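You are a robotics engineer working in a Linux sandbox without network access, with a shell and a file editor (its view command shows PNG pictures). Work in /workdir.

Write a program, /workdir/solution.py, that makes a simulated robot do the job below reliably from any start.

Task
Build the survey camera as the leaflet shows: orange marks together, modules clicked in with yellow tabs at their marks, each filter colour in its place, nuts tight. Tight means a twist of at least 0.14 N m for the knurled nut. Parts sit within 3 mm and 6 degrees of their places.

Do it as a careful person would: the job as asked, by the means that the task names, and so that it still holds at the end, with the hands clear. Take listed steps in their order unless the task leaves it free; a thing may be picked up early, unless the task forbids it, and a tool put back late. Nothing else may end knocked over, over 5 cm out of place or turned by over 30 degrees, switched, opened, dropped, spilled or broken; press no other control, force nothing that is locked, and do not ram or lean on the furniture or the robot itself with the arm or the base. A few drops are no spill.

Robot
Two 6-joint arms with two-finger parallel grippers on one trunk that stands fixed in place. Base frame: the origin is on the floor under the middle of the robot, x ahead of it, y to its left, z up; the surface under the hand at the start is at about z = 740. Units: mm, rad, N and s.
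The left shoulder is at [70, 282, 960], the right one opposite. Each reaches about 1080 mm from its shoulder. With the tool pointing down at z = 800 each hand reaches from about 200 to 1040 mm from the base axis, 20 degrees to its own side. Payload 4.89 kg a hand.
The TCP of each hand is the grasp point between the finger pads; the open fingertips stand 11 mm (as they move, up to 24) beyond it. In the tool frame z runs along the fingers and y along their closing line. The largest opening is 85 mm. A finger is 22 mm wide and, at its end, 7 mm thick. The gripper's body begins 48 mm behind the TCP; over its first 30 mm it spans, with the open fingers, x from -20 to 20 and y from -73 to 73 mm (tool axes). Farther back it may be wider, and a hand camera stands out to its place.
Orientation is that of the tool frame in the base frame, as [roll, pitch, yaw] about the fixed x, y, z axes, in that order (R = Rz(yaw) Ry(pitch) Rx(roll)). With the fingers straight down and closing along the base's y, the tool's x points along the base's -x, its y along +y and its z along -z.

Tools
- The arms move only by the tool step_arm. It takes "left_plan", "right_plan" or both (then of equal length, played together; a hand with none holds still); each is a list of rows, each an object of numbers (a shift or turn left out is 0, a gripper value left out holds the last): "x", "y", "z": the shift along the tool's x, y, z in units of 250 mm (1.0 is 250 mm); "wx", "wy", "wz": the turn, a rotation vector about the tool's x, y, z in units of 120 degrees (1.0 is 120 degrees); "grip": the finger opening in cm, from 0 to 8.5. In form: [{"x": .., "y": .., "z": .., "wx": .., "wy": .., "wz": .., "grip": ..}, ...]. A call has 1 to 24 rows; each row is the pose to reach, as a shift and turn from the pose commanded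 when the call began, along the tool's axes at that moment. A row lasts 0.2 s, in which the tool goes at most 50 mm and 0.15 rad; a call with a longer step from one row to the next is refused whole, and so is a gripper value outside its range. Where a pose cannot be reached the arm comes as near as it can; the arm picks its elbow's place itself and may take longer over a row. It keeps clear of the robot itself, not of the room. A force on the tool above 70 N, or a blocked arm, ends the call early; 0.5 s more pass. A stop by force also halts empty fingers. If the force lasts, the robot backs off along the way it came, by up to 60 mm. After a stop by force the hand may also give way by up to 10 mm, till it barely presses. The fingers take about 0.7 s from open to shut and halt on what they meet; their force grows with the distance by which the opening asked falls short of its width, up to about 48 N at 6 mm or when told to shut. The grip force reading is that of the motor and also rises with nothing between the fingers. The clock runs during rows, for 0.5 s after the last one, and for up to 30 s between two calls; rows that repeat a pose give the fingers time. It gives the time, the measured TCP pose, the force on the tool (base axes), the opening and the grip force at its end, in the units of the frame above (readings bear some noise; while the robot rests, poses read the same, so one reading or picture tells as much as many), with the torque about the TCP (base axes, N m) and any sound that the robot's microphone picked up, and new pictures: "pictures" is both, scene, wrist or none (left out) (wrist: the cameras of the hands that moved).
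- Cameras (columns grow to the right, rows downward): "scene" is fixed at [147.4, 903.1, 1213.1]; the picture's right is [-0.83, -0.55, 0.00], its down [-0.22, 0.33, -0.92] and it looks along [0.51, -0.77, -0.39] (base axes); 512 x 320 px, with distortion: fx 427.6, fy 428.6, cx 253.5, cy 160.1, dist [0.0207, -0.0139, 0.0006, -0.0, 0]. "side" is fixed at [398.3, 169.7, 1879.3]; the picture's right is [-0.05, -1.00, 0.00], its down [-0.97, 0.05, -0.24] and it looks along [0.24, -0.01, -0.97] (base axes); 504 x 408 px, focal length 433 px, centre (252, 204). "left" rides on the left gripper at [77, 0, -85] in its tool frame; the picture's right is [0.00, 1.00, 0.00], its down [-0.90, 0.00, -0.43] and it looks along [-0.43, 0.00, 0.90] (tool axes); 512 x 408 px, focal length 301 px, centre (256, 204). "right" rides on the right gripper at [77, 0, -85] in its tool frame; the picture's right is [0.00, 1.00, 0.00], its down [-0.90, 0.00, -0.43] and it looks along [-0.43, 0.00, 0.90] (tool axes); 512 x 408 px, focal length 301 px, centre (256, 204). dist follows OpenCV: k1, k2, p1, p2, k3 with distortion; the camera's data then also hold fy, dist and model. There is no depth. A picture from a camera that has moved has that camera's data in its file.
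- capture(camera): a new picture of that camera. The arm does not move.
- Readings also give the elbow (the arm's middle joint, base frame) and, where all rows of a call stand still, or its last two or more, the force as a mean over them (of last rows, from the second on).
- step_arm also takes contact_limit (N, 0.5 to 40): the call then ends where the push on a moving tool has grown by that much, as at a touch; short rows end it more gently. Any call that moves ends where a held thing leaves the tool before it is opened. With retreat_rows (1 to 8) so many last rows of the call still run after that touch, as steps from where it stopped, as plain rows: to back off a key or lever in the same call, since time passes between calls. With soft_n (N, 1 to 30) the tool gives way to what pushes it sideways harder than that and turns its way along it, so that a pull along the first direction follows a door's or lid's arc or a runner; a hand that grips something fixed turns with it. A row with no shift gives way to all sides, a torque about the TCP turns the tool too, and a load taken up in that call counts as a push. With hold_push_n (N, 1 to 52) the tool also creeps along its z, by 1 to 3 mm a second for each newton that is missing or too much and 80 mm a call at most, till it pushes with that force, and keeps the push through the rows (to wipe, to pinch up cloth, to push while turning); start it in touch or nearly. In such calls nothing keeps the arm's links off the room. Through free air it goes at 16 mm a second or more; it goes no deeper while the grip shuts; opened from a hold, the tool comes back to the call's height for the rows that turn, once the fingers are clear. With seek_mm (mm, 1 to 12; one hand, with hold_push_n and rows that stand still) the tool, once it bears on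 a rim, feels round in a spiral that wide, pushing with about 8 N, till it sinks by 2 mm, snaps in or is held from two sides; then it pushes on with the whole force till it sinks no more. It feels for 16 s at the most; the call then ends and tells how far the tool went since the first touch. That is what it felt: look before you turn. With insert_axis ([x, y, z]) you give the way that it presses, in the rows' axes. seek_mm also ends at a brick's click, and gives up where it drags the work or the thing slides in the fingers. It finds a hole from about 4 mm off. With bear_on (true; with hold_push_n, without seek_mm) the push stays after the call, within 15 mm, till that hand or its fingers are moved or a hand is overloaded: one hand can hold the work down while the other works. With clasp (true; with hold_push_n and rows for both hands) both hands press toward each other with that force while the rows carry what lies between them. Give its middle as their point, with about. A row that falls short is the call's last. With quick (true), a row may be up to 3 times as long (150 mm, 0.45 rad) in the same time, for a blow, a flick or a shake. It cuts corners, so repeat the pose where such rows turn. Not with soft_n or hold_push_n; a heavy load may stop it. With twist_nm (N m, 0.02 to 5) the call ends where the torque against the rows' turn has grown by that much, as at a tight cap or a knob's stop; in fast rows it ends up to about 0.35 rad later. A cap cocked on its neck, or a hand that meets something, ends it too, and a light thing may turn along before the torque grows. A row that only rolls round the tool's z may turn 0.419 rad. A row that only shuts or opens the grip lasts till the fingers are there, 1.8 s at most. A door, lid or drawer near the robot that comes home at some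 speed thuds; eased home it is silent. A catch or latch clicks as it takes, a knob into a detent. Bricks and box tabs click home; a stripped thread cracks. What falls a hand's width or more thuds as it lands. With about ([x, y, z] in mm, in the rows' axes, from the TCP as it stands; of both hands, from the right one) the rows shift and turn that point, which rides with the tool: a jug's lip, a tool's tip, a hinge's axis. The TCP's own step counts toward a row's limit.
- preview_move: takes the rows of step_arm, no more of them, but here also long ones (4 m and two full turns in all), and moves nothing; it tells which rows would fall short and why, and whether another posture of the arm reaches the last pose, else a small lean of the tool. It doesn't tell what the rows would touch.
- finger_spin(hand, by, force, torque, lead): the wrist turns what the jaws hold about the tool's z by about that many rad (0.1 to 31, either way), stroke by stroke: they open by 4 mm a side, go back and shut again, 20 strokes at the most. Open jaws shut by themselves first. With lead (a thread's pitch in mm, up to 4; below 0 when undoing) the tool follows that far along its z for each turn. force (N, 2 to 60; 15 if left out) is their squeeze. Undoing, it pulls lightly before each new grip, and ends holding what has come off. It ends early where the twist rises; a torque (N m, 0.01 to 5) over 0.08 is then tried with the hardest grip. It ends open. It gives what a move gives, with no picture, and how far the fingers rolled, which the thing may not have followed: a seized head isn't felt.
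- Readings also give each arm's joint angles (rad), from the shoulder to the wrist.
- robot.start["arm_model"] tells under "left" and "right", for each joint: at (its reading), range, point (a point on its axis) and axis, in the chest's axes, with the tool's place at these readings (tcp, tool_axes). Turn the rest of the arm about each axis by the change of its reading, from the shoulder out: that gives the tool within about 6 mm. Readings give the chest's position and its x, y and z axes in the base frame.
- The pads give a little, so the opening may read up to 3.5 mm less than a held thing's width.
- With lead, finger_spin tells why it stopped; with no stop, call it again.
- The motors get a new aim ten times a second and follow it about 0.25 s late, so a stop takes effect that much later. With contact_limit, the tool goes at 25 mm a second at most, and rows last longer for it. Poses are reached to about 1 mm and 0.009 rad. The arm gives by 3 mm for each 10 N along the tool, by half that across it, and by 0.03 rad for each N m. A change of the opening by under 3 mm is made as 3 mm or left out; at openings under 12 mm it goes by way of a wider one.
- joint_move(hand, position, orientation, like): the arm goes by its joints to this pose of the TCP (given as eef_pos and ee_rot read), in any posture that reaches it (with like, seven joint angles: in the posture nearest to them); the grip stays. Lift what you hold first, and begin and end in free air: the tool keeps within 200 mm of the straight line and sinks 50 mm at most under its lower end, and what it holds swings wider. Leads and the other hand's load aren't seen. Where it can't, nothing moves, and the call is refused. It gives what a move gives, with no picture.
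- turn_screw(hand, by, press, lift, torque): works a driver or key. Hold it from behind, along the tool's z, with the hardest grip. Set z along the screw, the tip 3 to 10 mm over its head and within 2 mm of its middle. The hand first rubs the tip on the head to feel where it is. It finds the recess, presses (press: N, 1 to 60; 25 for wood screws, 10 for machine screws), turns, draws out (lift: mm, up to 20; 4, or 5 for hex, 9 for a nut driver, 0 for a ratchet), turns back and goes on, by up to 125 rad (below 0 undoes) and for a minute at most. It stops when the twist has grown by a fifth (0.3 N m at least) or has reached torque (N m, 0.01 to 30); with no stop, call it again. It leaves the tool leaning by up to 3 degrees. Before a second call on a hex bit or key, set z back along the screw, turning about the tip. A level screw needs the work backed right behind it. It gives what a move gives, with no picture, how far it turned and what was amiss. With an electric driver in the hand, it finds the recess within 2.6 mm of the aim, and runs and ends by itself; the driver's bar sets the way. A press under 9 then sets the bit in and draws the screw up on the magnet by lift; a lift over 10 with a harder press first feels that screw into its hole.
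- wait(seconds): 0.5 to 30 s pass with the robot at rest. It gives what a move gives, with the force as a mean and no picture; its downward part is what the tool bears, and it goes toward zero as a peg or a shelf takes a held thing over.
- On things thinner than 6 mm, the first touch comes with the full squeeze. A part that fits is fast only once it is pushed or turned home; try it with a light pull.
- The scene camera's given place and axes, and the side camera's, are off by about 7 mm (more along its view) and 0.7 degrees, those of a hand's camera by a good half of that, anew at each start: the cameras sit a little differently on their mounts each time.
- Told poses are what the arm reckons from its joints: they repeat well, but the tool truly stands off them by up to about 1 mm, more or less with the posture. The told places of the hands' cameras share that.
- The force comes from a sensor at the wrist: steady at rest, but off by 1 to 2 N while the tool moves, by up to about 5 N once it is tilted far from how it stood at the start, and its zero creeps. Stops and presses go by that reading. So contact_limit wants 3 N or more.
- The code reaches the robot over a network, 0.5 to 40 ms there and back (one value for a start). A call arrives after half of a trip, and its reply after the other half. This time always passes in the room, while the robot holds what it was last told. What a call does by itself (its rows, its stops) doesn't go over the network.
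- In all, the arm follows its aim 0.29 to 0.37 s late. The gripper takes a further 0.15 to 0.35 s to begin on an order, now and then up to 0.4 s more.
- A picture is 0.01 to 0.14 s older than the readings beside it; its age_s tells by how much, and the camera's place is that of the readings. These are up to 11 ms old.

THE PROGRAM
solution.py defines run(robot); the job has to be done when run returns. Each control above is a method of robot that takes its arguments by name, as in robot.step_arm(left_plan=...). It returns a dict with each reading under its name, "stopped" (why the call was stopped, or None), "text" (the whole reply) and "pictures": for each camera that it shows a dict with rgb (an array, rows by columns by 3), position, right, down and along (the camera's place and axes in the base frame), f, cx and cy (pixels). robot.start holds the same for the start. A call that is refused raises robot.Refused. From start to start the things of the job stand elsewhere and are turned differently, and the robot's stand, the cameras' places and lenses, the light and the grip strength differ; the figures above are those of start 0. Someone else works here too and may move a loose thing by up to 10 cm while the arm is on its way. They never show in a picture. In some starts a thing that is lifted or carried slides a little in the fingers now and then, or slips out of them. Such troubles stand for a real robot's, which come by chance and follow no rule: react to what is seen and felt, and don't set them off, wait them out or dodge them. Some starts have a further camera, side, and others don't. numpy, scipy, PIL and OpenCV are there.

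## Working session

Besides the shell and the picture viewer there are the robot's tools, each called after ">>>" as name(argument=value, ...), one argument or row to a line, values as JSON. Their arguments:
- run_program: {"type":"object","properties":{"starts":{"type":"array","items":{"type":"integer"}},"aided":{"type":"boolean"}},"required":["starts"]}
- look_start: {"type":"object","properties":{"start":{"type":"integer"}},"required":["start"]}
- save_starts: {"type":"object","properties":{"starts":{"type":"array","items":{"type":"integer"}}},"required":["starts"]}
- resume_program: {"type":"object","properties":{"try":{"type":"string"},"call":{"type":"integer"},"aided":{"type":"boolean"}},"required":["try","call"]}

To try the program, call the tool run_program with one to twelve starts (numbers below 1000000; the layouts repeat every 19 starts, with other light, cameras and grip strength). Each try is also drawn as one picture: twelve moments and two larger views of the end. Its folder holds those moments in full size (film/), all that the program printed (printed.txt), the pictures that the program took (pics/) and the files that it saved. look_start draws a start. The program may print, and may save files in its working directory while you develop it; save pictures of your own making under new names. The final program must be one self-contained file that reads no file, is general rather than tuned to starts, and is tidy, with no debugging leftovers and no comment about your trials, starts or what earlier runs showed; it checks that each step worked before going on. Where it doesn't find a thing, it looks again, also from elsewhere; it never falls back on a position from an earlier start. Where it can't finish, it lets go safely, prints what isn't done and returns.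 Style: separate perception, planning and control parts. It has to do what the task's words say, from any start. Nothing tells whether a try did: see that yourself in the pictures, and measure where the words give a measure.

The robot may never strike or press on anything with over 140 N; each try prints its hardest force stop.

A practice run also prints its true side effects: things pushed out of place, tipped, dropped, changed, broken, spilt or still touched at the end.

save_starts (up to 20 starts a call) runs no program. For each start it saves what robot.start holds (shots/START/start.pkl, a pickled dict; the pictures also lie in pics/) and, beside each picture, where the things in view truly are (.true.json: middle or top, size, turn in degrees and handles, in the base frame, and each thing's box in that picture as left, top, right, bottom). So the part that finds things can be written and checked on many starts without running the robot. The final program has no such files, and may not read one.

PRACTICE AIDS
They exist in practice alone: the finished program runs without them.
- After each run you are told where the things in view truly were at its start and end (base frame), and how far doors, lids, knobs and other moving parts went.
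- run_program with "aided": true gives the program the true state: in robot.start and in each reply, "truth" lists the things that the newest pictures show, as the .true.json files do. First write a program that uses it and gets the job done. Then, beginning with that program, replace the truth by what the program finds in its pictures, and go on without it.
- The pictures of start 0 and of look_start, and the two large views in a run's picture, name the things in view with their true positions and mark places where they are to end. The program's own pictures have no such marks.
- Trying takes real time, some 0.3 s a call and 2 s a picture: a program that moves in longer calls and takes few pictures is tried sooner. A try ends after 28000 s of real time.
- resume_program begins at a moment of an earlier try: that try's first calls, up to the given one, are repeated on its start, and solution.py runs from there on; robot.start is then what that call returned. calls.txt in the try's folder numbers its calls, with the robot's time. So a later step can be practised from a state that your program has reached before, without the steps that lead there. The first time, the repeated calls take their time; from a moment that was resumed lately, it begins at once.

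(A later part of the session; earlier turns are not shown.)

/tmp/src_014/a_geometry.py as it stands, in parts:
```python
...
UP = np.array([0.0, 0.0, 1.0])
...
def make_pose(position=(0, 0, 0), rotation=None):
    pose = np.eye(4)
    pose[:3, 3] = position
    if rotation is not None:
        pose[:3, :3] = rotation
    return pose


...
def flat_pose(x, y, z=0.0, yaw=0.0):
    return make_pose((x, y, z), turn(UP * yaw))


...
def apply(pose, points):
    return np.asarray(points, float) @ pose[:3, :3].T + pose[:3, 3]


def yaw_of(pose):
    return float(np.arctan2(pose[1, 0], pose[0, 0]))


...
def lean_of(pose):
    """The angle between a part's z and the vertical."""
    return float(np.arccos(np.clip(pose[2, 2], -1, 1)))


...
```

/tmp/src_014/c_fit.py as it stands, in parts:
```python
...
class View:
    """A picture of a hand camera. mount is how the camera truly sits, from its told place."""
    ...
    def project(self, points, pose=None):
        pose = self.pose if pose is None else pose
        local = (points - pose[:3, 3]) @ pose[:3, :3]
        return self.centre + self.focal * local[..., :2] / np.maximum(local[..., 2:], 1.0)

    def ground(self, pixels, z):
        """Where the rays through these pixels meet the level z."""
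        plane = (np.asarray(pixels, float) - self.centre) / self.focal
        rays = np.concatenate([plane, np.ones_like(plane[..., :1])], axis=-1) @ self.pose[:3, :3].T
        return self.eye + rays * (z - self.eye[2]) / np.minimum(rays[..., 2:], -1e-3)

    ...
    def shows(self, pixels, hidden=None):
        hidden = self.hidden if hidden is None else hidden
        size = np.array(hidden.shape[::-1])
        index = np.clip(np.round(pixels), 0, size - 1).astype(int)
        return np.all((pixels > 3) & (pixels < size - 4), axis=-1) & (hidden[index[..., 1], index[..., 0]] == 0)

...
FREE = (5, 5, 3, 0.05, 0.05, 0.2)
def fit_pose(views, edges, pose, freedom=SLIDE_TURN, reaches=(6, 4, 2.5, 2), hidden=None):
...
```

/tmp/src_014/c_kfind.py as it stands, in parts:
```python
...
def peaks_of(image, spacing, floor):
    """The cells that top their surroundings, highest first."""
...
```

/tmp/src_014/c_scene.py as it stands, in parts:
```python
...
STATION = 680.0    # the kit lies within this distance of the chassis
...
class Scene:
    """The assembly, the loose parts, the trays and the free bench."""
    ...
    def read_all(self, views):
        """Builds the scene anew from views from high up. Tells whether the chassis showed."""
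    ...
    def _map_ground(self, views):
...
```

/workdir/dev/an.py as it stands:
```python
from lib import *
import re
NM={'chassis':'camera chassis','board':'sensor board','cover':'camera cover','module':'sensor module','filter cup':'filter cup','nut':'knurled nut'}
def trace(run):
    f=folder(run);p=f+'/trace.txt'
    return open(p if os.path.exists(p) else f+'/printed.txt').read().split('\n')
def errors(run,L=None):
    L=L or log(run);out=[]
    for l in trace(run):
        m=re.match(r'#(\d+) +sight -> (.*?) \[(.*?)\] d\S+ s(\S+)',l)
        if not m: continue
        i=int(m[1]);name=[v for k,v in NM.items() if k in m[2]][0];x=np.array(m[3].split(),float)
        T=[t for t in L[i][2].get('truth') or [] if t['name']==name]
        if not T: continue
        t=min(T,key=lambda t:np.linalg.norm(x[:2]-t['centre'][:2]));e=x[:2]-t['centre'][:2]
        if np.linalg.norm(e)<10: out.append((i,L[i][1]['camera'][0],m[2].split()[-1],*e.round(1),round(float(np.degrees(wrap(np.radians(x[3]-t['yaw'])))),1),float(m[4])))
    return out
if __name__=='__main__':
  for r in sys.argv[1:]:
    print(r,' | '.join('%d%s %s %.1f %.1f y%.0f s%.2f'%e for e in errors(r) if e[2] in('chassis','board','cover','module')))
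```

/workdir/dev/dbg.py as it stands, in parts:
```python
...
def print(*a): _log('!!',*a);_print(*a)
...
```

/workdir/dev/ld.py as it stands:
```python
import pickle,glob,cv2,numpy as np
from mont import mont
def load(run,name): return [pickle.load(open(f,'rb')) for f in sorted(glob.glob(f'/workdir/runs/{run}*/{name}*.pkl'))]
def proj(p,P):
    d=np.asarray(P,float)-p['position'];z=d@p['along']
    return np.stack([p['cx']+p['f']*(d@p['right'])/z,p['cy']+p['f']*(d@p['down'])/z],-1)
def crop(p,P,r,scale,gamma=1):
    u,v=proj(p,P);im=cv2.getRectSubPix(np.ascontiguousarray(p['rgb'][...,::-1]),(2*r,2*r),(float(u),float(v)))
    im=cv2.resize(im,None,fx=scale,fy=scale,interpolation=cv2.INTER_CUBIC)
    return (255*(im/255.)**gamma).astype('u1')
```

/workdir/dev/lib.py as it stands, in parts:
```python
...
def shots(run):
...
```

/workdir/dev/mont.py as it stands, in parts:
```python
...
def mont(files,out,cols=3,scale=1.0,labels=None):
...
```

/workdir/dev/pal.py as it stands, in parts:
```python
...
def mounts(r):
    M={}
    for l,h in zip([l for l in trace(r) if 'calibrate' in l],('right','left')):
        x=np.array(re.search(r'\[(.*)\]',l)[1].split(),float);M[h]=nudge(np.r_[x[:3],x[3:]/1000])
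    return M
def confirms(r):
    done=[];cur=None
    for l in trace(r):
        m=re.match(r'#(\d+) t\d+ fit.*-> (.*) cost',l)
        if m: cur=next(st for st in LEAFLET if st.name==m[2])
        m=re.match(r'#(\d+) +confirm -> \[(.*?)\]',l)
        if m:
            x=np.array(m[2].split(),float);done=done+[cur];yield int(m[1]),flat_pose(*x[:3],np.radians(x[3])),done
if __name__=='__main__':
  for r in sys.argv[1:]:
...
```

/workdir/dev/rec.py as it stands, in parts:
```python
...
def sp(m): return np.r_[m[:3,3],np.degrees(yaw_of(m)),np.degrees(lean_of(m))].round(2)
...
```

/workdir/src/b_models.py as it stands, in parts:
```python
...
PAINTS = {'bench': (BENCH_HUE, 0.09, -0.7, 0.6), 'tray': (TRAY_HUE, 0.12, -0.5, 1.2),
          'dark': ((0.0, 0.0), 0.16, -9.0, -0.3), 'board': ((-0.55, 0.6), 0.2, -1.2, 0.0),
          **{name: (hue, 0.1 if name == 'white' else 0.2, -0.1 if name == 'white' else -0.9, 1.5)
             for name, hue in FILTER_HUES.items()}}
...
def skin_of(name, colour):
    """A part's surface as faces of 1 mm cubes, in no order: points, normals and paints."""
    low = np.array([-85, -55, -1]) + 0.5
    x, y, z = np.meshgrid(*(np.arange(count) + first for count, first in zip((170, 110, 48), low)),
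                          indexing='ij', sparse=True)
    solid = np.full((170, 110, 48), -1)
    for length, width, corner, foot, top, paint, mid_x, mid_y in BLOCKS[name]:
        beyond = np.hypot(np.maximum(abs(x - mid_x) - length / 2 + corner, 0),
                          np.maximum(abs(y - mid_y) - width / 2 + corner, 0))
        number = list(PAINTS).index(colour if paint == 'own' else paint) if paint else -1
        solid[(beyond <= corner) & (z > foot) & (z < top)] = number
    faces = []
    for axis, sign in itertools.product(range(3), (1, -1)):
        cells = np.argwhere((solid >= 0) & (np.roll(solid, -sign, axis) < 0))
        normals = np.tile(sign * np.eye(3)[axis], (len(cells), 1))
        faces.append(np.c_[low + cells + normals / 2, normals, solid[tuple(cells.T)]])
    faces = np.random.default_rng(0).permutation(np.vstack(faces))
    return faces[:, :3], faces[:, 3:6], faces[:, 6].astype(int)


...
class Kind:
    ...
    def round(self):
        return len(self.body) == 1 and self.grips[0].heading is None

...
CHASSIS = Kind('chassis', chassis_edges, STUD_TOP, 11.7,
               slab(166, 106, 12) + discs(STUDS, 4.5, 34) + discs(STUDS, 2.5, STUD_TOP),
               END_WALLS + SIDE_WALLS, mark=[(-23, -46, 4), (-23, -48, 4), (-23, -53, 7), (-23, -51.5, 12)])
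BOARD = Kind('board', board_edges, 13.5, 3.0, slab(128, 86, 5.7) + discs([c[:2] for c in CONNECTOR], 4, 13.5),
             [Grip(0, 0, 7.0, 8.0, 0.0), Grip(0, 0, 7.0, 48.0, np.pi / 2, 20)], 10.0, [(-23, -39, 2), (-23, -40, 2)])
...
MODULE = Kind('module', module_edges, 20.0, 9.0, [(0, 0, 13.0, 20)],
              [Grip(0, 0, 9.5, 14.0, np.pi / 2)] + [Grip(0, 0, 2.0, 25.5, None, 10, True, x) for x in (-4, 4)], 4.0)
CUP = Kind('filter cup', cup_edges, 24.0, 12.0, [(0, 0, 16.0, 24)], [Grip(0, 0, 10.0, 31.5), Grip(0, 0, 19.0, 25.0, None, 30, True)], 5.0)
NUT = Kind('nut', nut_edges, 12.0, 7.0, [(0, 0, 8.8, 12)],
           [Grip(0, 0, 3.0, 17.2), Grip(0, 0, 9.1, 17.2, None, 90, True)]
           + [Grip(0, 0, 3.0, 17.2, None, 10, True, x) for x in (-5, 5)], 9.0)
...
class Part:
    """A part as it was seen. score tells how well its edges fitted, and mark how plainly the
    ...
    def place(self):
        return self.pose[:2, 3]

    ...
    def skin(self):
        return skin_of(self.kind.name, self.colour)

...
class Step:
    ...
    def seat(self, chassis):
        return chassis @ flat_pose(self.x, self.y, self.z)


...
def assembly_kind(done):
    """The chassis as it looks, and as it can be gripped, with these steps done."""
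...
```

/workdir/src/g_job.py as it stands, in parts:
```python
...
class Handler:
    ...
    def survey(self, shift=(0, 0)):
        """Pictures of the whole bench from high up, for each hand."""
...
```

View /workdir/v/a.png

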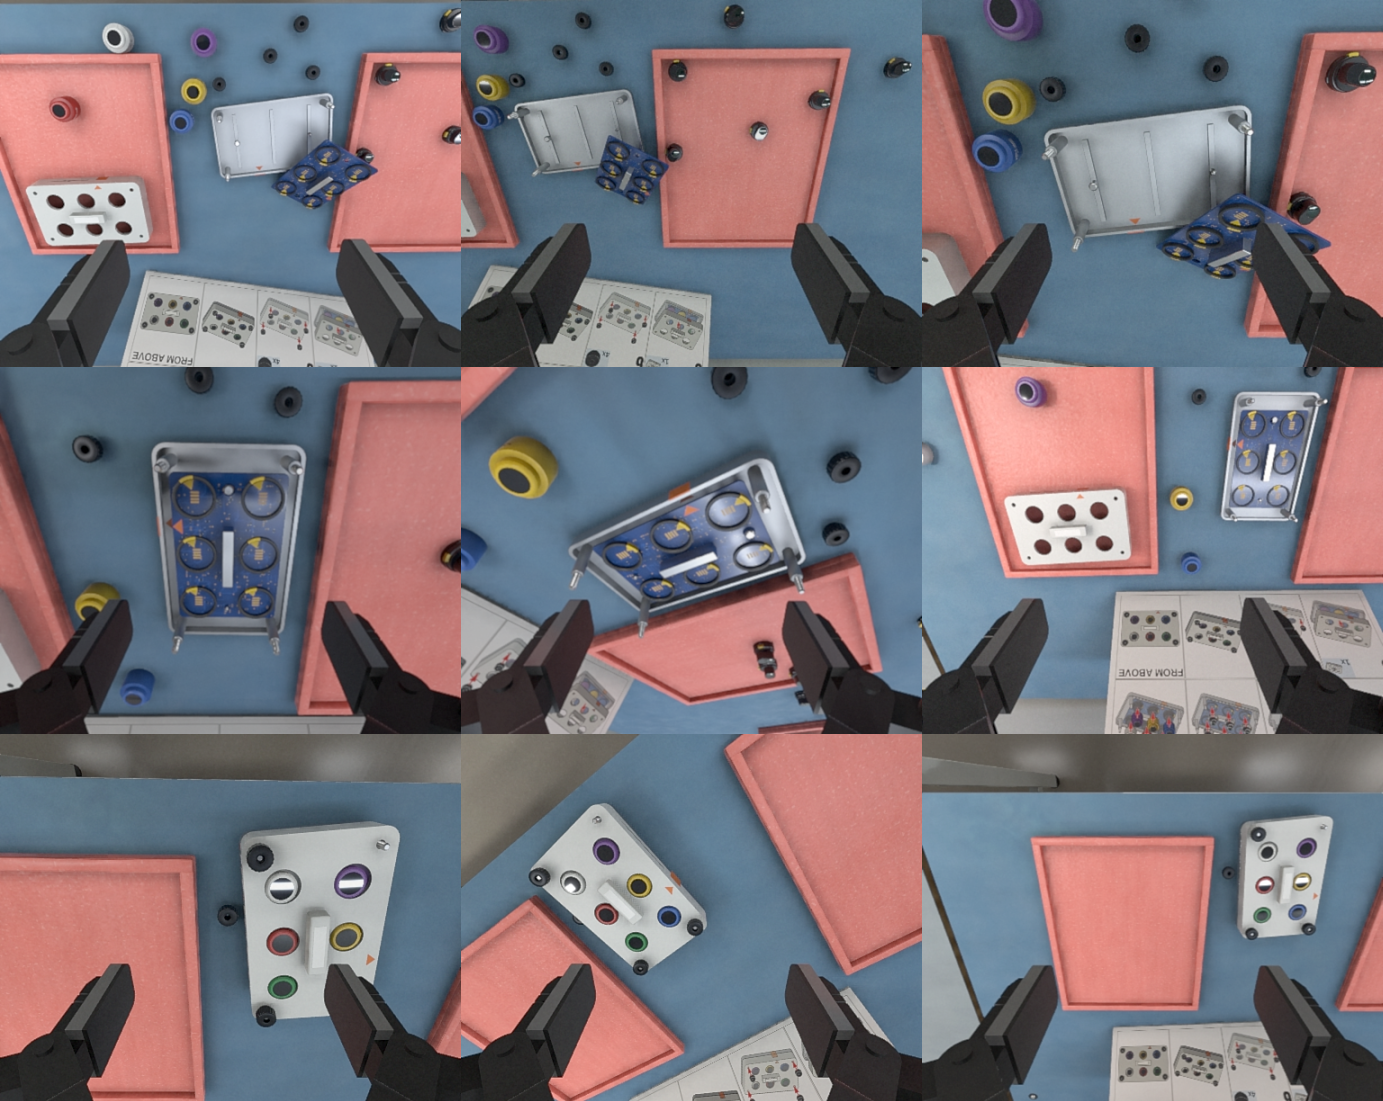

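```bash
cd /workdir; cat > src/c_lstray.py <<'E'


# ======================================================================================
# Perception: finding a stray part, however it lies, by paint that nothing else explains
# ======================================================================================

def paint_likeness(tones):
    """For each paint, how well each pixel matches it."""
    likeness = []
    for hue, spread, low, high in PAINTS.values():
        off_hue = np.linalg.norm(tones[..., :2] - hue, axis=2) / spread
        off_brightness = (tones[..., 2] - np.clip(tones[..., 2], low, high)) / 0.15
        likeness.append(np.exp(-(off_hue ** 2 + off_brightness ** 2) / 2))
    return np.array(likeness, np.float32)


def render(view, parts):
    """For each pixel, the distance and the paint of the nearest of these parts; paint -1 is none."""
    nothing = 1e5 * 16 - 1
    keys = np.full(view.hidden.shape, nothing, np.float32)
    for part in parts:
        points, _, paints = part.skin
        points = apply(part.pose, points)
        pixels = view.project(points)
        seen = view.shows(pixels)
        columns, rows = np.round(pixels[seen]).astype(int).T
        distances = np.linalg.norm(points[seen] - view.eye, axis=1)
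        np.minimum.at(keys, (rows, columns), (16 * np.round(distances) + paints[seen]).astype(np.float32))
    keys = cv2.erode(keys, np.ones((3, 3), np.uint8))
    return keys // 16, np.where(keys < nothing, keys % 16, -1)


class Evidence:
    """What a view shows besides the ground and the known parts. gains tells, for each paint and
    pixel, how much better that paint explains the pixel than they do, from -1 to 1."""

    def __init__(self, view, known):
        self.view = view
        self.distance, paints = render(view, known)
        likeness = paint_likeness(view.tones)
        expected = np.zeros_like(likeness[0])
        for number, name in enumerate(PAINTS):
            mask = paints == (-1 if name in ('bench', 'tray') else number)
            expected = np.maximum(expected, likeness[number] * cv2.dilate(mask.astype(np.uint8), np.ones((5, 5), np.uint8)))
        self.gains = (likeness - expected - 0.05) / (likeness + expected + 0.15)

    def at(self, points, paints):
        """The gains of these paints at these points, and whether each point is in plain view."""
        pixels = self.view.project(points)
        columns, rows = (np.clip(pixels[..., k] + 0.5, 0, size - 1).astype(int)
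                         for k, size in enumerate(self.distance.shape[::-1]))
        unhidden = np.linalg.norm(points - self.view.eye, axis=-1) < self.distance[rows, columns] + 3
        return self.gains[paints, rows, columns], self.view.shows(pixels) & unhidden


def stray_places(evidence, sought, grid, region, bench_z, hint):
    """Where in the region the middle of the sought part may be, the likeliest point first."""
    paints, counts = np.unique(sought.skin[2], return_counts=True)
    paint = paints[counts.argmax()]
    heights = bench_z + np.arange(6, 60, 7)
    maps = np.zeros((len(heights),) + grid.shape, np.float32)
    for z, image in zip(heights, maps):
        points = grid.points(z)[region]
        gains, seen = map(np.array, zip(*(item.at(points, paint) for item in evidence)))
        image[region] = np.sum(gains * seen, axis=0) / (np.sum(seen, axis=0) + 0.7)
        image[:] = cv2.GaussianBlur(image, (0, 0), 0.35 * sought.kind.radius / grid.step)
    best = maps.max(axis=0)
    if hint is not None:
        best += 0.3 * np.exp(-np.sum((grid.points(0.0)[..., :2] - hint) ** 2, axis=2) / 80 ** 2).astype(np.float32)
    return [np.r_[grid.place(cell), heights[maps[:, cell[0], cell[1]].argmax()]]
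            for cell in peaks_of(best * region, sought.kind.radius / grid.step, 0.1)]


def support(evidence, part, turns, middles, count):
    """For poses of a part, given by its turn and its middle: the gain over its visible skin, and
    the size of that skin."""
    points, normals, paints = (array[:count] for array in part.skin)
    points = (points - UP * part.kind.face) @ turns.transpose(0, 2, 1) + middles[:, None]
    normals = normals @ turns.transpose(0, 2, 1)
    gain, size = np.zeros((2, len(turns)))
    for item in evidence:
        sight = item.view.eye - middles
        sight /= np.linalg.norm(sight, axis=1, keepdims=True)
        gains, seen = item.at(points, paints)
        weights = np.maximum(np.einsum('npc,nc->np', normals, sight), 0) * seen / count
        gain += np.sum(weights * gains, axis=1)
        size += np.sum(weights, axis=1)
    return gain, size


def search_poses(evidence, sought, point):
    """The poses near the point in which the sought part explains the views best, with the mean
    gain of each. Many guesses climb uphill in ever smaller steps, and the worse ones drop out."""
    random = np.random.default_rng(0)
    kind, span = sought.kind, 12 + 0.5 * sought.kind.radius
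    leans = random.normal(0, 0.25 if kind.mark else 1.0, (3000, 3)) * (1, 1, 0)
    turns = (Rotation.from_rotvec(leans) * Rotation.from_rotvec(np.outer(random.uniform(0, 2 * np.pi, 3000), UP))).as_matrix()
    middles = point + random.uniform(-1, 1, (3000, 3)) * (span, span, 20)
    climbers = np.argsort(-support(evidence, sought, turns, middles, 150)[0])[:32]
    turns, middles = turns[climbers], middles[climbers]
    for step in np.geomspace(0.4 * span, 0.3, 28):
        steps = random.normal(0, step, (len(turns), 24, 6)) * random.random((len(turns), 24, 1))
        steps[:, 0] = 0
        spins = Rotation.from_rotvec(steps[..., 3:].reshape(-1, 3) * 1.5 / kind.radius).as_matrix()
        turns, middles = spins @ np.repeat(turns, 24, axis=0), (middles[:, None] + steps[..., :3]).reshape(-1, 3)
        gain, size = support(evidence, sought, turns, middles, 12000 // len(steps))
        merit = (gain + 0.01 * size * turns[:, 2, 2]).reshape(-1, 24)
        best = merit.argmax(axis=1) + 24 * np.arange(len(merit))
        best = best[np.argsort(-merit.ravel()[best])][:max(len(best) - 1, 6)]
        turns, middles = turns[best], middles[best]
    return [(make_pose(middle, spin) @ make_pose(-UP * kind.face), gain[k] / (size[k] + 0.1))
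            for spin, middle, k in zip(turns, middles, best)]
E
cat > dev/s1.py <<'E'
from pal import *
import time
def draw(v,part,pad=25,scale=2):
    im=gam({'rgb':v.rgb},.7);d,p=render(v,[part]);m=(p>=0).astype('u1')
    im=cv2.resize(im,None,fx=scale,fy=scale,interpolation=cv2.INTER_CUBIC)
    for q in np.unique(p[p>=0]):
        cs,_=cv2.findContours(cv2.resize((p==q).astype('u1'),None,fx=scale,fy=scale,interpolation=cv2.INTER_NEAREST),cv2.RETR_LIST,cv2.CHAIN_APPROX_SIMPLE);cv2.drawContours(im,cs,-1,(0,255,0),1)
    if not m.any(): return im[:50,:50]
    ys,xs=np.nonzero(m);return im[max(ys.min()-pad,0)*scale:(ys.max()+pad)*scale,max(xs.min()-pad,0)*scale:(xs.max()+pad)*scale]
def last_assembly(r,call):
    A=None;done=[]
    for l in trace(r):
        m=re.match(r'#(\d+) +(?:sight -> chassis|confirm ->) \[(.*?)\]',l)
        if m and int(m[1])<call: x=np.array(m[2].split(),float);A=flat_pose(*x[:3],np.radians(x[3]))
    for i,a,d in confirms(r):
        if i<call: done=d
    return A,done
def case(r,survey,close,kind,colour='',hint=None):
    S=shots(r);M=mounts(r);V=lambda ks:[View(S[k][1],S[k][2],M[S[k][0]]) for k in ks]
    sv=V(survey);sc=Scene();A,done=last_assembly(r,survey[0]);sc.done=done
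    if A is not None: sc.assembly=Part(assembly_kind(done),A);sc.bench_z=A[2,3]
    print(sc.read_all(sv),[p.name[:5] for p in sc.loose])
    if A is not None: sc.assembly=Part(assembly_kind(done),A)
    if not sc.bench_room.any(): sc._map_ground(sv)
    A=sc.assembly.pose
    known=[Part(CHASSIS,A)]+[Part(s.kind,s.seat(A),colour=s.colour) for s in done]+[p for p in sc.loose if p.kind is not BOARD or kind is not BOARD]
    t=time.time();ev=[Evidence(v,known) for v in sv];t1=time.time()
    region=ndimage.binary_dilation(ndimage.binary_fill_holes((sc.bench_room>0)|(sc.tray_room>0)),iterations=8)&(np.linalg.norm(sc.grid.points(0)[...,:2]-sc.assembly.place,axis=2)<STATION)
    sought=Part(kind,np.eye(4),colour=colour)
    P=stray_places(ev,sought,sc.grid,region,sc.bench_z,hint);t2=time.time()
    print(len(P),[p.round().tolist() for p in P[:5]])
    cv=V(close);ev2=[Evidence(v,known) for v in cv]
    ims=[]
    for p in P[:int(os.environ.get('N',1))]:
        t3=time.time();R=search_poses(ev2,sought,p);print('t %.1f %.1f %.1f'%(t1-t,t2-t1,time.time()-t3))
        for pose,g in R[:4]: print(sp(pose),round(g,2))
        ims+=[draw(v,replace(sought,pose=R[0][0])) for v in cv]
    return ims
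if __name__=='__main__':
    ims=case('13_27',[119,121,123,125,128,130,132,134],[121,130,136,128],BOARD)
    ims+=case('14_36',[76,78,80,82,85,87,89,91],[67,69,71,73],BOARD)
    ims+=case('14_33',[632,634,636,638,641,643,645,647],[621,623,625,629],NUT)
    ims+=case('14_37',[504,506,508,510,513,515,517,519],[495,497,499,501],NUT)
    mont(ims,'/workdir/v/a.png',4,1)
E
cd dev; cat mont.py; python3 s1.py
```

```text
import sys,cv2,numpy as np
def mont(files,out,cols=3,scale=1.0,labels=None):
    ims=[cv2.imread(f) if isinstance(f,str) else f for f in files]
    ims=[cv2.resize(i,None,fx=scale,fy=scale,interpolation=cv2.INTER_CUBIC if scale>1 else cv2.INTER_AREA) for i in ims]
    h=max(i.shape[0] for i in ims);w=max(i.shape[1] for i in ims)
    rows=(len(ims)+cols-1)//cols
    M=np.zeros((rows*h,cols*w,3),np.uint8)
    for k,i in enumerate(ims):
        r,c=divmod(k,cols);M[r*h:r*h+i.shape[0],c*w:c*w+i.shape[1]]=i
        if labels: cv2.putText(M,str(labels[k]),(c*w+3,r*h+14),0,0.5,(0,255,255),1)
    cv2.imwrite(out,M)
if __name__=='__main__':
    import os
    fs=sys.argv[4:]
    mont(fs,sys.argv[1],int(sys.argv[2]),float(sys.argv[3]),[f[-28:] for f in fs])
True ['cover', 'nut', 'purpl', 'modul', 'nut', 'nut', 'nut', 'white', 'modul', 'modul', 'modul', 'red f', 'modul', 'yello', 'green', 'blue ', 'modul']
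0 []
True ['cover', 'white', 'purpl', 'modul', 'nut', 'modul', 'blue ', 'modul', 'nut', 'nut', 'nut', 'modul', 'green', 'red f', 'modul', 'yello']
0 []
True []
47 [[668.0, -332.0, 746.0], [668.0, 242.0, 746.0], [668.0, -174.0, 746.0], [668.0, 206.0, 746.0], [668.0, 18.0, 746.0]]
t 1.0 1.0 3.9
[ 678.4  -320.26  729.74   89.49   10.45] 0.0
[ 686.53 -346.42  754.41  107.39   31.27] 0.0
[ 654.49 -339.2   752.23   32.29   92.34] 0.0
[ 658.25 -322.96  762.41   38.56   80.82] 0.0
True ['nut', 'nut']
71 [[568.0, 32.0, 746.0], [1128.0, -474.0, 746.0], [570.0, -218.0, 746.0], [570.0, -282.0, 746.0], [570.0, -448.0, 746.0]]
t 0.8 1.4 4.1
[571.76  48.82 736.61 -90.51  33.12] 0.68
[563.16  52.1  733.54 174.14  48.19] 0.68
[563.77  48.53 737.37  91.24  47.53] 0.68
[571.66  47.34 741.45 -90.63  32.1 ] 0.68
```

```bash
cd /workdir/dev; cat > s2.py <<'E'
from s1 import *
ims=[]
for r,k,paint in (('13_27',121,'board'),('14_36',78,'board'),('14_33',634,'dark')):
    S=shots(r);M=mounts(r);v=View(S[k][1],S[k][2],M[S[k][0]]);A,done=last_assembly(r,k)
    known=[Part(CHASSIS,A)]+[Part(s.kind,s.seat(A),colour=s.colour) for s in done]
    e=Evidence(v,known);g=e.gains[list(PAINTS).index(paint)]
    ims+=[cv2.cvtColor(((g+1)*127*(1-v.hidden)).astype('u1'),8),np.clip(128+v.tones[...,[1,2,0]]*(128,64,128),0,255).astype('u1')]
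    if paint=='board':
        c=(355,195) if k==121 else (372,100)
        t=v.tones[c[1]-22:c[1]+22,c[0]-22:c[0]+22].reshape(-1,3);print(np.percentile(t,[10,25,50,75,90],axis=0).round(2).T)
mont(ims,'/workdir/v/a.png',2,1)
E
python3 s2.py
```

```text
[[-0.42 -0.32 -0.19 -0.03  0.07]
 [-0.02  0.15  0.39  0.5   0.57]
 [-1.01 -0.75 -0.54 -0.39 -0.01]]
[[-0.18 -0.14 -0.08 -0.02  0.  ]
 [-0.01  0.11  0.21  0.3   0.38]
 [-0.44 -0.21 -0.03  0.22  0.68]]
```

View /workdir/v/a.png

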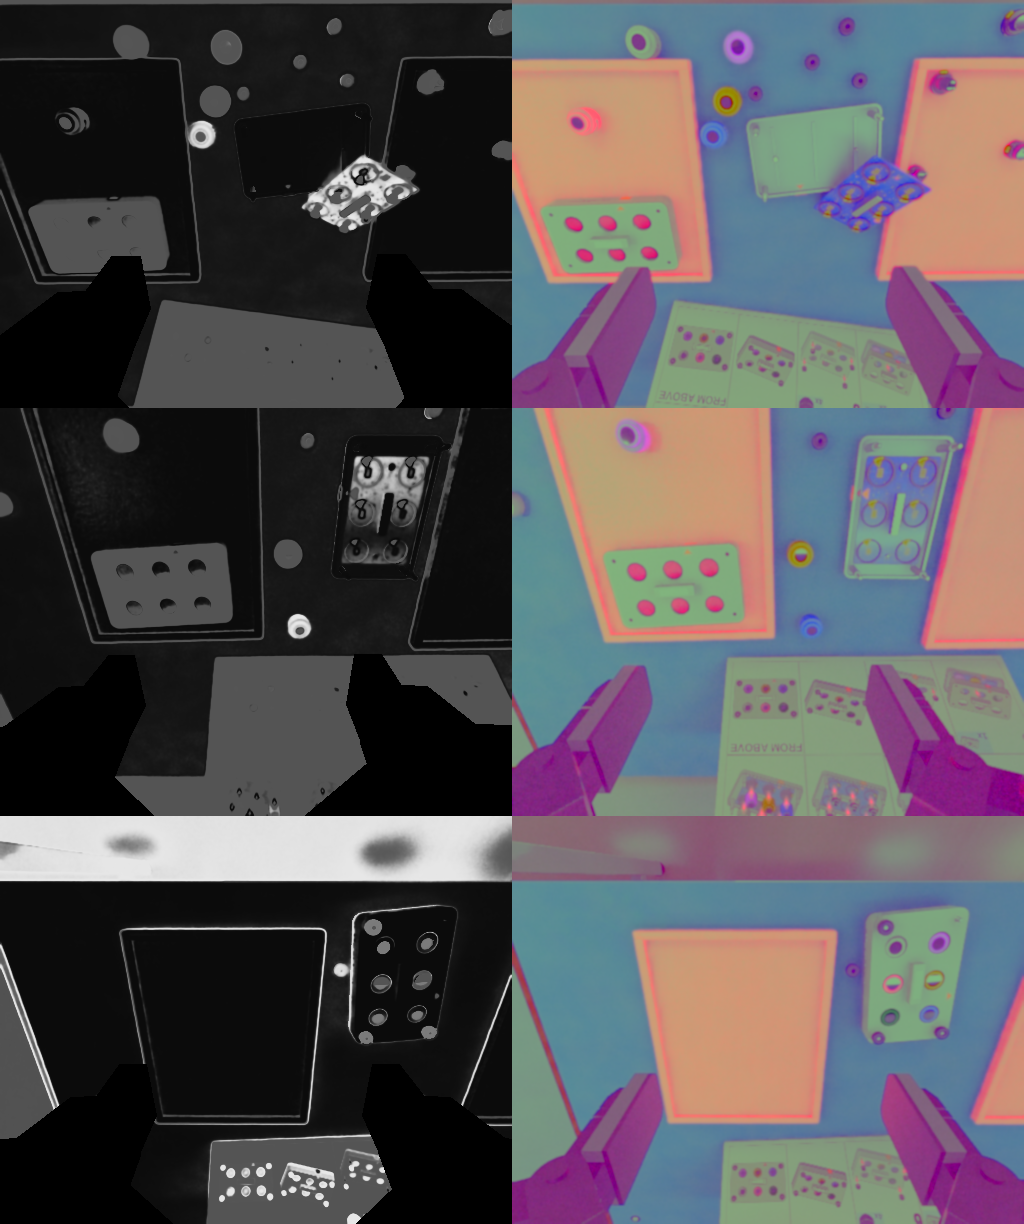

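```bash
cd /workdir/dev; sed -i "s/'board': ((-0.55, 0.6), 0.2, -1.2, 0.0)/'board': ((-0.2, 0.42), 0.17, -1.2, 0.1)/" ../src/b_models.py; cat > s2.py <<'E'
from s1 import *
ims=[]
for r,ks,paint,c in (('14_37',(495,497,499,501),'dark',(568,32,746)),('14_33',(621,623,625,629),'dark',(777,-90,746)),('14_33',(265,267,269,271),'dark',None)):
  S=shots(r);M=mounts(r);L=log(r)
  T=[t for t in L[ks[0]][2]['truth'] if t['name'] in('knurled nut',)] if c else [t for t in L[ks[0]][2]['truth'] if 'module' in t['name'] and t['centre'][2]<752]
  print([(t['centre'],t['size']) for t in T])
  c=min(T,key=lambda t:np.linalg.norm(np.subtract(t['centre'],c or L[ks[0]][2]['left_eef_pos'])))['centre']
  for k in ks:
    v=View(S[k][1],S[k][2],M[S[k][0]]);A,done=last_assembly(r,k)
    known=[Part(CHASSIS,A)]+[Part(s.kind,s.seat(A),colour=s.colour) for s in done]
    e=Evidence(v,known);g=e.gains[list(PAINTS).index(paint)]
    u=v.project(np.array(c,float)).astype(int);sl=np.s_[max(u[1]-28,0):u[1]+28,max(u[0]-28,0):u[0]+28]
    ims+=[gam({'rgb':v.rgb})[sl],cv2.cvtColor(((g+1)*127*(1-v.hidden)).astype('u1'),8)[sl]]
mont([i if i.size else np.zeros((5,5,3),'u1') for i in ims],'/workdir/v/a.png',8,3)
E
python3 s2.py
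```

```text
[([845.0, 56.0, 783.0], [17.0, 17.0, 12.0])]
[([858.0, 43.0, 783.0], [17.0, 17.0, 12.0])]
[([789.0, 101.0, 750.0], [25.0, 25.0, 20.0])]Traceback (most recent call last):
  File "/workdir/dev/s2.py", line 7, in <module>
    c=min(T,key=lambda t:np.linalg.norm(np.subtract(t['centre'],c or L[ks[0]][2]['left_eef_pos'])))['centre']
      ~~~^^^^^^^^^^^^^^^^^^^^^^^^^^^^^^^^^^^^^^^^^^^^^^^^^^^^^^^^^^^^^^^^^^^^^^^^^^^^^^^^^^^^^^^^^^
  File "/workdir/dev/s2.py", line 7, in <lambda>
    c=min(T,key=lambda t:np.linalg.norm(np.subtract(t['centre'],c or L[ks[0]][2]['left_eef_pos'])))['centre']
                                                                     ~~~~~~~~~~~^^^^^^^^^^^^^^^^
KeyError: 'left_eef_pos'
```

View /workdir/v/a.png

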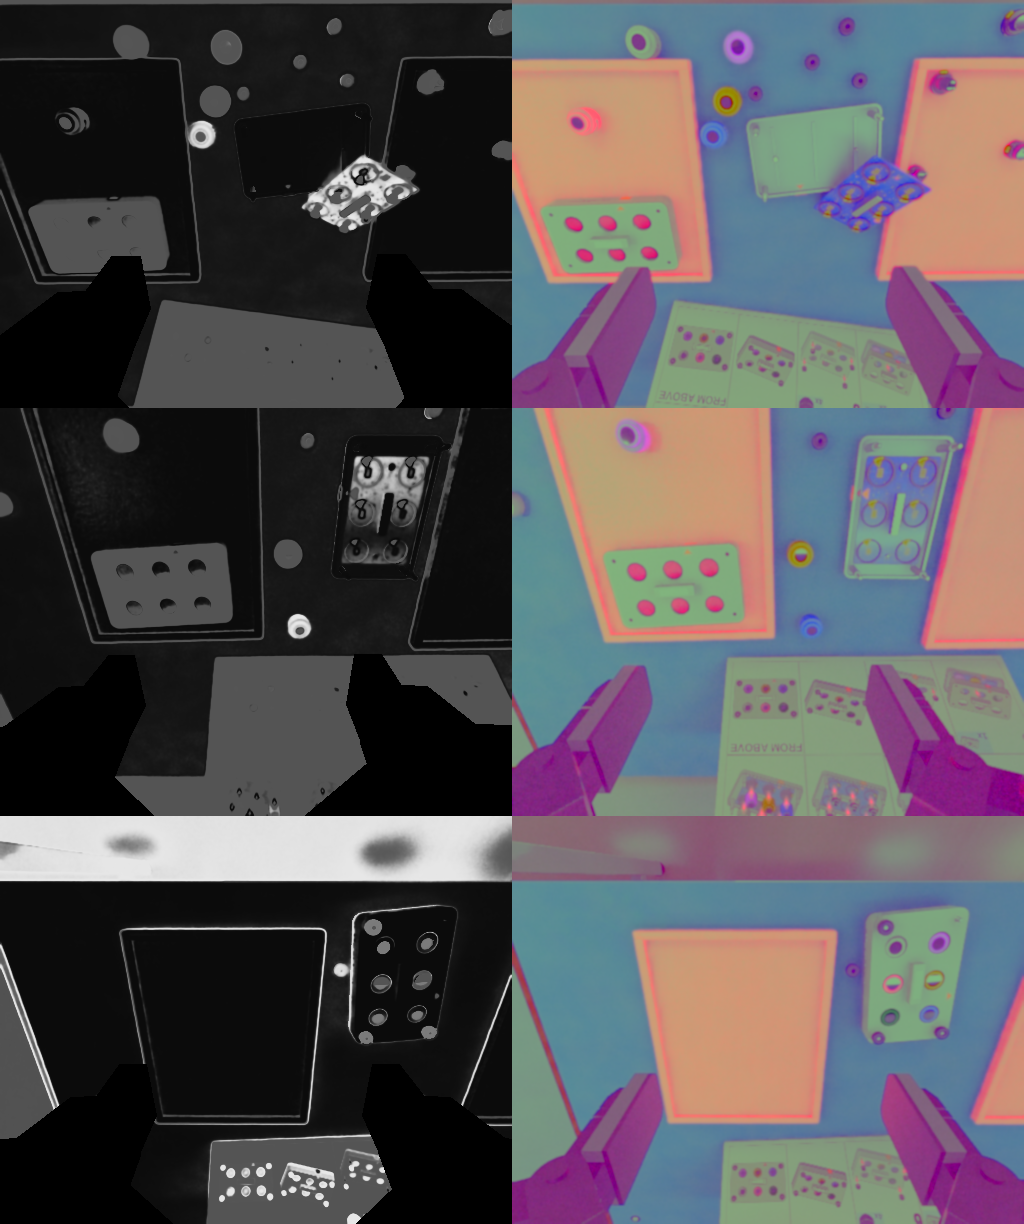

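```bash
cd /workdir/dev; sed -n '215,219p' ../runs/014_start33/trace.txt | cut -c1-140; sed -n '176,180p' ../runs/014_start37/trace.txt | cut -c1-140; cat > s2.py <<'E'
from s1 import *
ims=[]
for r,ks,paint,c in (('14_37',(495,497,499,501),'dark',(568,48,746)),('14_33',(621,623,625,629),'dark',(786,-96,746)),('14_33',(265,267,269,271),'dark',(789,101,750))):
  S=shots(r);M=mounts(r)
  for k in ks:
    v=View(S[k][1],S[k][2],M[S[k][0]]);A,done=last_assembly(r,k)
    known=[Part(CHASSIS,A)]+[Part(s.kind,s.seat(A),colour=s.colour) for s in done]
    e=Evidence(v,known);g=e.gains[list(PAINTS).index(paint)]
    u=v.project(np.array(c,float)).astype(int);sl=np.s_[max(u[1]-28,0):u[1]+28,max(u[0]-28,0):u[0]+28]
    ims+=[gam({'rgb':v.rgb})[sl],cv2.cvtColor(((g+1)*127*(1-v.hidden)).astype('u1'),8)[sl]]
mont([i if i.size else np.zeros((5,5,3),'u1') for i in ims],'/workdir/v/a.png',8,3)
E
python3 s2.py
```

```text
#615   tighten -> () {} z 776.4 F [1.0, 0.2, 3.1] M [-0.09, 0.12, -0.07] gap 17.3  stopped in row 6 (right hand): the torque grew by the amo
#617 t1541 confirm 
#618   confirm -> [ 790.84   -4.24  740.1  -174.62    0.  ] s0.96
#618 t1541 relocate L nut [783.75 -72.82 740.1  -90.  ] -> [ 700.  -116.   740.1  -30. ] cost 35 tilt 0 w17.2 gaps 30.2 30.2
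!! the nut is not where it was
#521   sight -> chassis [763.35  62.9  740.24 144.35] d0.7 s0.89 m0.38
#521 t1129 fit R nut [636.95  14.08 740.24  30.  ] -> nut at (-71, 41) cost 19 tilt 0 w17.2 gaps 30.2 30.2
#523   sight -> nut [637.29  14.19 740.24   0.  ] d0.4 s1.00 m1.00
#530   grip -> gap 16.1
#534   sight -> chassis [763.79  62.8  740.24 144.38] d0.5 s0.96 m0.38
```

```bash
cd /workdir/dev; sed -i 's/(786,-96,746)/(784,-73,746)/' s2.py; python3 s2.py
```

```text
(no output)
```

View /workdir/v/a.png

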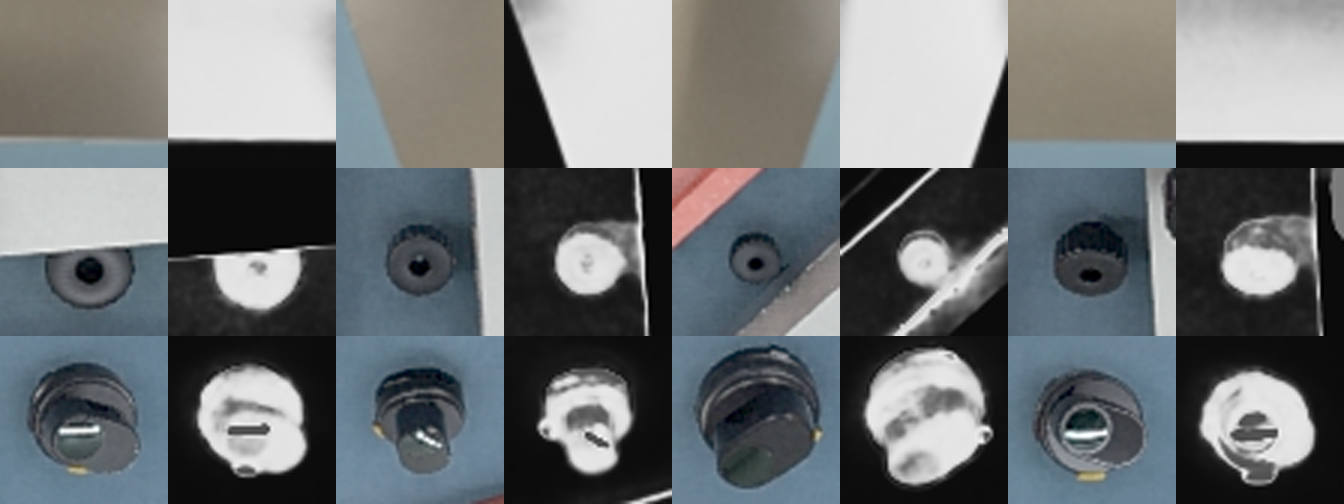

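```bash
cd /workdir; python3 - <<'E'
p='src/b_models.py';s=open(p).read()
s=s.replace("""'dark': ((0.0, 0.0), 0.16, -9.0, -0.3), 'board': ((-0.2, 0.42), 0.17, -1.2, 0.1),
""","""'dark': ((-0.07, 0.07), 0.2, -9.0, -0.4), 'board': ((-0.2, 0.42), 0.17, -1.2, 0.1),
          'shaded white': ((-0.03, 0.03), 0.12, -0.6, 1.5),
""")
s=s.replace("""        faces.append(np.c_[low + cells + normals / 2, normals, solid[tuple(cells.T)]])
""","""        paints = solid[tuple(cells.T)]
        if axis < 2:
            paints[paints == list(PAINTS).index('white')] = list(PAINTS).index('shaded white')
        faces.append(np.c_[low + cells + normals / 2, normals, paints])
""")
open(p,'w').write(s)
p='src/c_lstray.py';s=open(p).read()
s=s.replace('''    def __init__(self, view, known):
        self.view = view
        self.distance, paints = render(view, known)
        likeness = paint_likeness(view.tones)
        expected = np.zeros_like(likeness[0])
        for number, name in enumerate(PAINTS):
            mask = paints == (-1 if name in ('bench', 'tray') else number)
''','''    def __init__(self, view, known, beyond):
        self.view = view
        self.distance, paints = render(view, known)
        likeness = paint_likeness(view.tones)
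        expected = np.zeros_like(likeness[0])
        backgrounds = {'bench': True, 'tray': True, 'dark': beyond, 'shaded white': beyond}
        for number, name in enumerate(PAINTS):
            mask = (paints == number) | ((paints < 0) & backgrounds.get(name, False))
''')
s=s.replace('''how much better that paint explains the pixel than they do, from -1 to 1."""''','''how much better that paint explains the pixel than they do, from -1 to 1. beyond
    marks the pixels that show floor or leaflet in the place of the bench."""''')
s=s.replace("np.sum(gains * seen, axis=0)","np.sum(np.maximum(gains, -0.2) * seen, axis=0)")
open(p,'w').write(s)
p='dev/s1.py';s=open(p).read()
s=s.replace("    t=time.time();ev=[Evidence(v,known) for v in sv]","""    G=(sc.bench_room>0)|(sc.tray_room>0);G=ndimage.binary_fill_holes(ndimage.binary_closing(G,iterations=12))
    def Ev(v): return Evidence(v,known,~G[sc.grid.cell(v.ground(np.moveaxis(np.indices(v.hidden.shape)[::-1],0,-1),sc.bench_z))])
    t=time.time();ev=[Ev(v) for v in sv]""").replace("Evidence(v,known) for v in cv","Ev(v) for v in cv")
s=s.replace("ndimage.binary_fill_holes((sc.bench_room>0)|(sc.tray_room>0)),iterations=8","G,iterations=5")
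s=s.replace("    ims+=case('14_37',[504,506,508,510,513,515,517,519],[495,497,499,501],NUT)\n","""    ims+=case('14_33',[274,276,278,280,283,285,287,289],[265,267,269,271],MODULE)
""").replace("if p.kind is not BOARD or kind is not BOARD]","if p.kind is not kind or (kind is MODULE and np.linalg.norm(p.place-(789,101))>10)]")
open(p,'w').write(s)
E
cd dev; python3 -c "
from lib import *
print([k for k in shots('14_33') if 270<k<295])"; python3 s1.py
```

```text
[271, 274, 276, 278, 280, 283, 285, 287, 289, 291, 293]
True ['cover', 'nut', 'purpl', 'modul', 'nut', 'nut', 'nut', 'white', 'modul', 'modul', 'modul', 'red f', 'modul', 'yello', 'green', 'blue ', 'modul']
1 [[856.0, 18.0, 754.0]]
t 1.4 1.2 4.2
[853.14  16.67 763.96 152.04  30.63] 0.31
[858.53  18.51 751.48 155.87  32.37] 0.27
[855.11  22.16 753.38 151.08  30.06] 0.24
[858.43  12.94 743.36 143.31  30.91] 0.23
True ['cover', 'white', 'purpl', 'modul', 'nut', 'modul', 'blue ', 'modul', 'nut', 'nut', 'nut', 'modul', 'green', 'red f', 'modul', 'yello']
1 [[770.0, -22.0, 746.0]]
t 1.2 1.4 4.4
[783.7  -27.61 749.04  -0.58   2.54] 0.32
[783.76 -27.57 749.01  -0.54   3.02] 0.32
[783.85 -27.68 748.95  -0.61   2.57] 0.32
[783.6  -27.5  749.37  -0.6    3.26] 0.32
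True []
13 [[784.0, -72.0, 746.0], [730.0, 226.0, 746.0], [746.0, 46.0, 753.0], [730.0, -136.0, 746.0], [768.0, 48.0, 753.0]]
t 1.4 1.5 3.4
[781.87 -72.76 741.94 144.61  19.02] 0.58
[782.32 -72.26 741.15 141.7   20.21] 0.58
[781.99 -72.03 742.05 136.08  20.77] 0.58
[782.5  -72.96 741.01 142.41  18.59] 0.58
True ['cover', 'nut', 'nut', 'green', 'white', 'modul', 'nut', 'nut', 'blue ', 'modul', 'purpl', 'red f', 'yello']
1 [[786.0, 100.0, 746.0]]
t 0.9 1.1 4.1
[ 789.27  100.4   739.01 -172.03    6.77] 0.5
[ 789.76  100.67  738.83 -170.54    6.03] 0.5
[ 789.4   100.59  739.23 -172.02    6.85] 0.5
[ 789.26  100.71  738.89 -172.84    8.7 ] 0.5
```

```bash
cd /workdir; python3 - <<'E'
p='src/c_lstray.py';s=open(p).read()
a=s.index("def support(")
s=s[:a]+'''def support(evidence, part, poses, count):
    """For each of these poses of a part, the gain over its visible skin, and the size of that skin."""
    points, normals, paints = (array[:count] for array in part.skin)
    turns, origins = poses[:, :3, :3].transpose(0, 2, 1), poses[:, :3, 3]
    points, normals = points @ turns + origins[:, None], normals @ turns
    gain, size = np.zeros((2, len(poses)))
    for item in evidence:
        sight = item.view.eye - origins
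        sight /= np.linalg.norm(sight, axis=1, keepdims=True)
        gains, seen = item.at(points, paints)
        weights = np.maximum(np.einsum('npc,nc->np', normals, sight), 0) * seen / count
        gain += np.sum(weights * gains, axis=1)
        size += np.sum(weights, axis=1)
    return gain, size


def scattered(poses, middle, shifts, rotvecs):
    """The poses, each shifted, and turned about the part's middle."""
    poses = np.array(np.broadcast_to(poses, (len(shifts), 4, 4)))
    middles = poses[:, :3, :3] @ middle + poses[:, :3, 3] + shifts
    poses[:, :3, :3] = Rotation.from_rotvec(rotvecs).as_matrix() @ poses[:, :3, :3]
    poses[:, :3, 3] = middles - poses[:, :3, :3] @ middle
    return poses


def search_poses(evidence, sought, point):
    """The poses near the point in which the sought part explains the views best. Many guesses
    climb uphill in ever smaller steps, and the worse ones drop out."""
    random, guesses, brood = np.random.default_rng(0), 3000, 24
    kind, middle, span = sought.kind, UP * sought.kind.face, 12 + 0.5 * sought.kind.radius
    poses = scattered(make_pose(point - middle), middle, random.uniform(-1, 1, (guesses, 3)) * (span, span, 20),
                      np.outer(random.uniform(0, 2 * np.pi, guesses), UP))
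    poses = scattered(poses, middle, np.zeros((guesses, 3)),
                      random.normal(0, 0.25 if kind.mark else 1.2, (guesses, 3)) * (1, 1, 0))
    poses = poses[np.argsort(-support(evidence, sought, poses, 150)[0])[:32]]
    for step in np.geomspace(0.4 * span, 0.5, 36):
        steps = random.normal(0, step, (len(poses) * brood, 6)) * random.random((len(poses) * brood, 6))
        steps[::brood] = 0
        poses = scattered(np.repeat(poses, brood, axis=0), middle, steps[:, :3], steps[:, 3:] * 1.5 / kind.radius)
        gain, size = support(evidence, sought, poses, 200000 // len(poses))
        merit = gain + 0.01 * size * poses[:, 2, 2]
        best = merit.reshape(-1, brood).argmax(axis=1) + np.arange(0, len(poses), brood)
        poses = poses[best[np.argsort(-merit[best])][:max(len(best) - 1, 5)]]
    return poses


def find_stray(evidence, sought, point):
    """The sought part near the point, or None. Where it lies fairly level, its edges settle the pose."""
    def mean_gain(pose):
        gain, size = support(evidence, sought, pose[None], 2000)
        return float(gain[0] / (size[0] + 0.1))

    kind, views = sought.kind, [item.view for item in evidence]
    poses = search_poses(evidence, sought, point)
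    level = flat_pose(*apply(poses[0], UP * kind.face), yaw_of(poses[0])) @ make_pose(-UP * kind.face)
    fits = [fit_pose(views, kind.edges, pose @ flat_pose(0, 0, 0, yaw), FREE, (8, 6, 4, 3, 2))
            for pose in (level, *poses) if lean_of(pose) < 0.9 for yaw in (0, np.pi)]
    fit = max(fits, key=lambda fit: fit.score)
    if fit.score > 0.55 and mean_gain(fit.pose) > max(0.1, mean_gain(poses[0]) - 0.12):
        return replace(sought, pose=fit.pose, score=fit.score)
    if mean_gain(poses[0]) > 0.3:
        return replace(sought, pose=poses[0], score=0.0)
    return None
'''
open(p,'w').write(s)
p='dev/s1.py';s=open(p).read()
a=s.index("        t3=time.time()");b=s.index("    return ims")
s=s[:a]+'''        t3=time.time();R=search_poses(ev2,sought,p);print('t %.1f %.1f %.1f'%(t1-t,t2-t1,time.time()-t3))
        g,z=support(ev2,sought,R,2000)
        for pose,a,b in zip(R[:3],g,z): print(sp(pose),round(a/(b+.1),2))
        f=find_stray(ev2,sought,p);print('->',f and (sp(f.pose),round(f.score,2)))
        ims+=[draw(v,f or replace(sought,pose=R[0])) for v in cv]
'''+s[b:]
s=s.replace("    print(sc.read_all(sv),[p.name[:5] for p in sc.loose])","    sc.read_all(sv)")
s=s.replace("    mont(ims","    ims+=case('13_26',[3,5,7,9,12,14,16,18],[12,14,16,18],CUP,os.environ.get('C','white'))\n    mont(ims")
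open(p,'w').write(s)
E
cd dev; grep -a "begin" ../runs/013_start26/trace.txt | cut -c1-500; python3 s1.py
```

```text
#41   begin -> [('boa', 884, 273), ('cov', 857, -276), ('nut', 725, -104), ('nut', 665, 28), ('pur', 720, 0), ('nut', 655, -38), ('mod', 798, 96), ('gre', 809, -443), ('whi', 702, -297), ('mod', 807, 204), ('nut', 645, 93), ('mod', 752, 365), ('mod', 715, 267), ('yel', 763, -368), ('red', 686, -443), ('mod', 805, 320), ('mod', 804, 368)]
1 [[856.0, 18.0, 754.0]]
t 1.8 2.6 3.4
[849.11  17.33 770.39 149.83  31.08] 0.33
[849.33  17.28 771.46 152.18  31.57] 0.34
[849.22  16.9  769.95 151.    31.2 ] 0.33
-> (array([847.02,  17.12, 773.71, 150.56,  30.82]), 0.77)
1 [[770.0, -22.0, 746.0]]
t 1.1 1.1 3.4
[783.83 -27.59 748.9   -0.64   2.37] 0.32
[783.82 -27.55 748.81  -0.44   2.88] 0.32
[783.82 -27.58 747.66  -0.68   2.13] 0.32
-> (array([783.44, -27.85, 748.66, 179.22,   0.01]), 0.74)
13 [[784.0, -72.0, 746.0], [730.0, 226.0, 746.0], [746.0, 46.0, 753.0], [730.0, -136.0, 746.0], [768.0, 48.0, 753.0]]
t 1.3 0.9 3.3
[782.16 -72.27 741.27 135.59  21.28] 0.58
[782.61 -72.67 741.11 138.38  17.71] 0.58
[782.   -72.55 741.41 148.24  20.09] 0.58
-> (array([784.66, -73.89, 740.48, 135.57,   0.99]), 0.81)
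1 [[786.0, 100.0, 746.0]]
t 1.4 1.0 3.5
[789.64 100.92 739.64 171.7    1.39] 0.53
[790.79  99.47 740.1  -69.64  16.6 ] 0.52
[ 789.04  100.87  738.82 -171.08    7.09] 0.5
-> (array([789.48, 100.76, 740.73, 162.95,   0.58]), 0.85)
10 [[702.0, -298.0, 753.0], [1074.0, -250.0, 795.0], [1122.0, -256.0, 760.0], [1002.0, 160.0, 746.0], [1024.0, -218.0, 795.0]]
t 1.0 1.4 3.6
[ 691.57 -297.55  762.55   90.83  104.3 ] 0.42
[ 691.09 -296.86  762.08   86.55  104.41] 0.42
[ 692.34 -293.66  762.02   68.76  103.41] 0.43
-> (array([ 702.2 , -296.6 ,  748.08,   90.91,    0.28]), 0.83)
```

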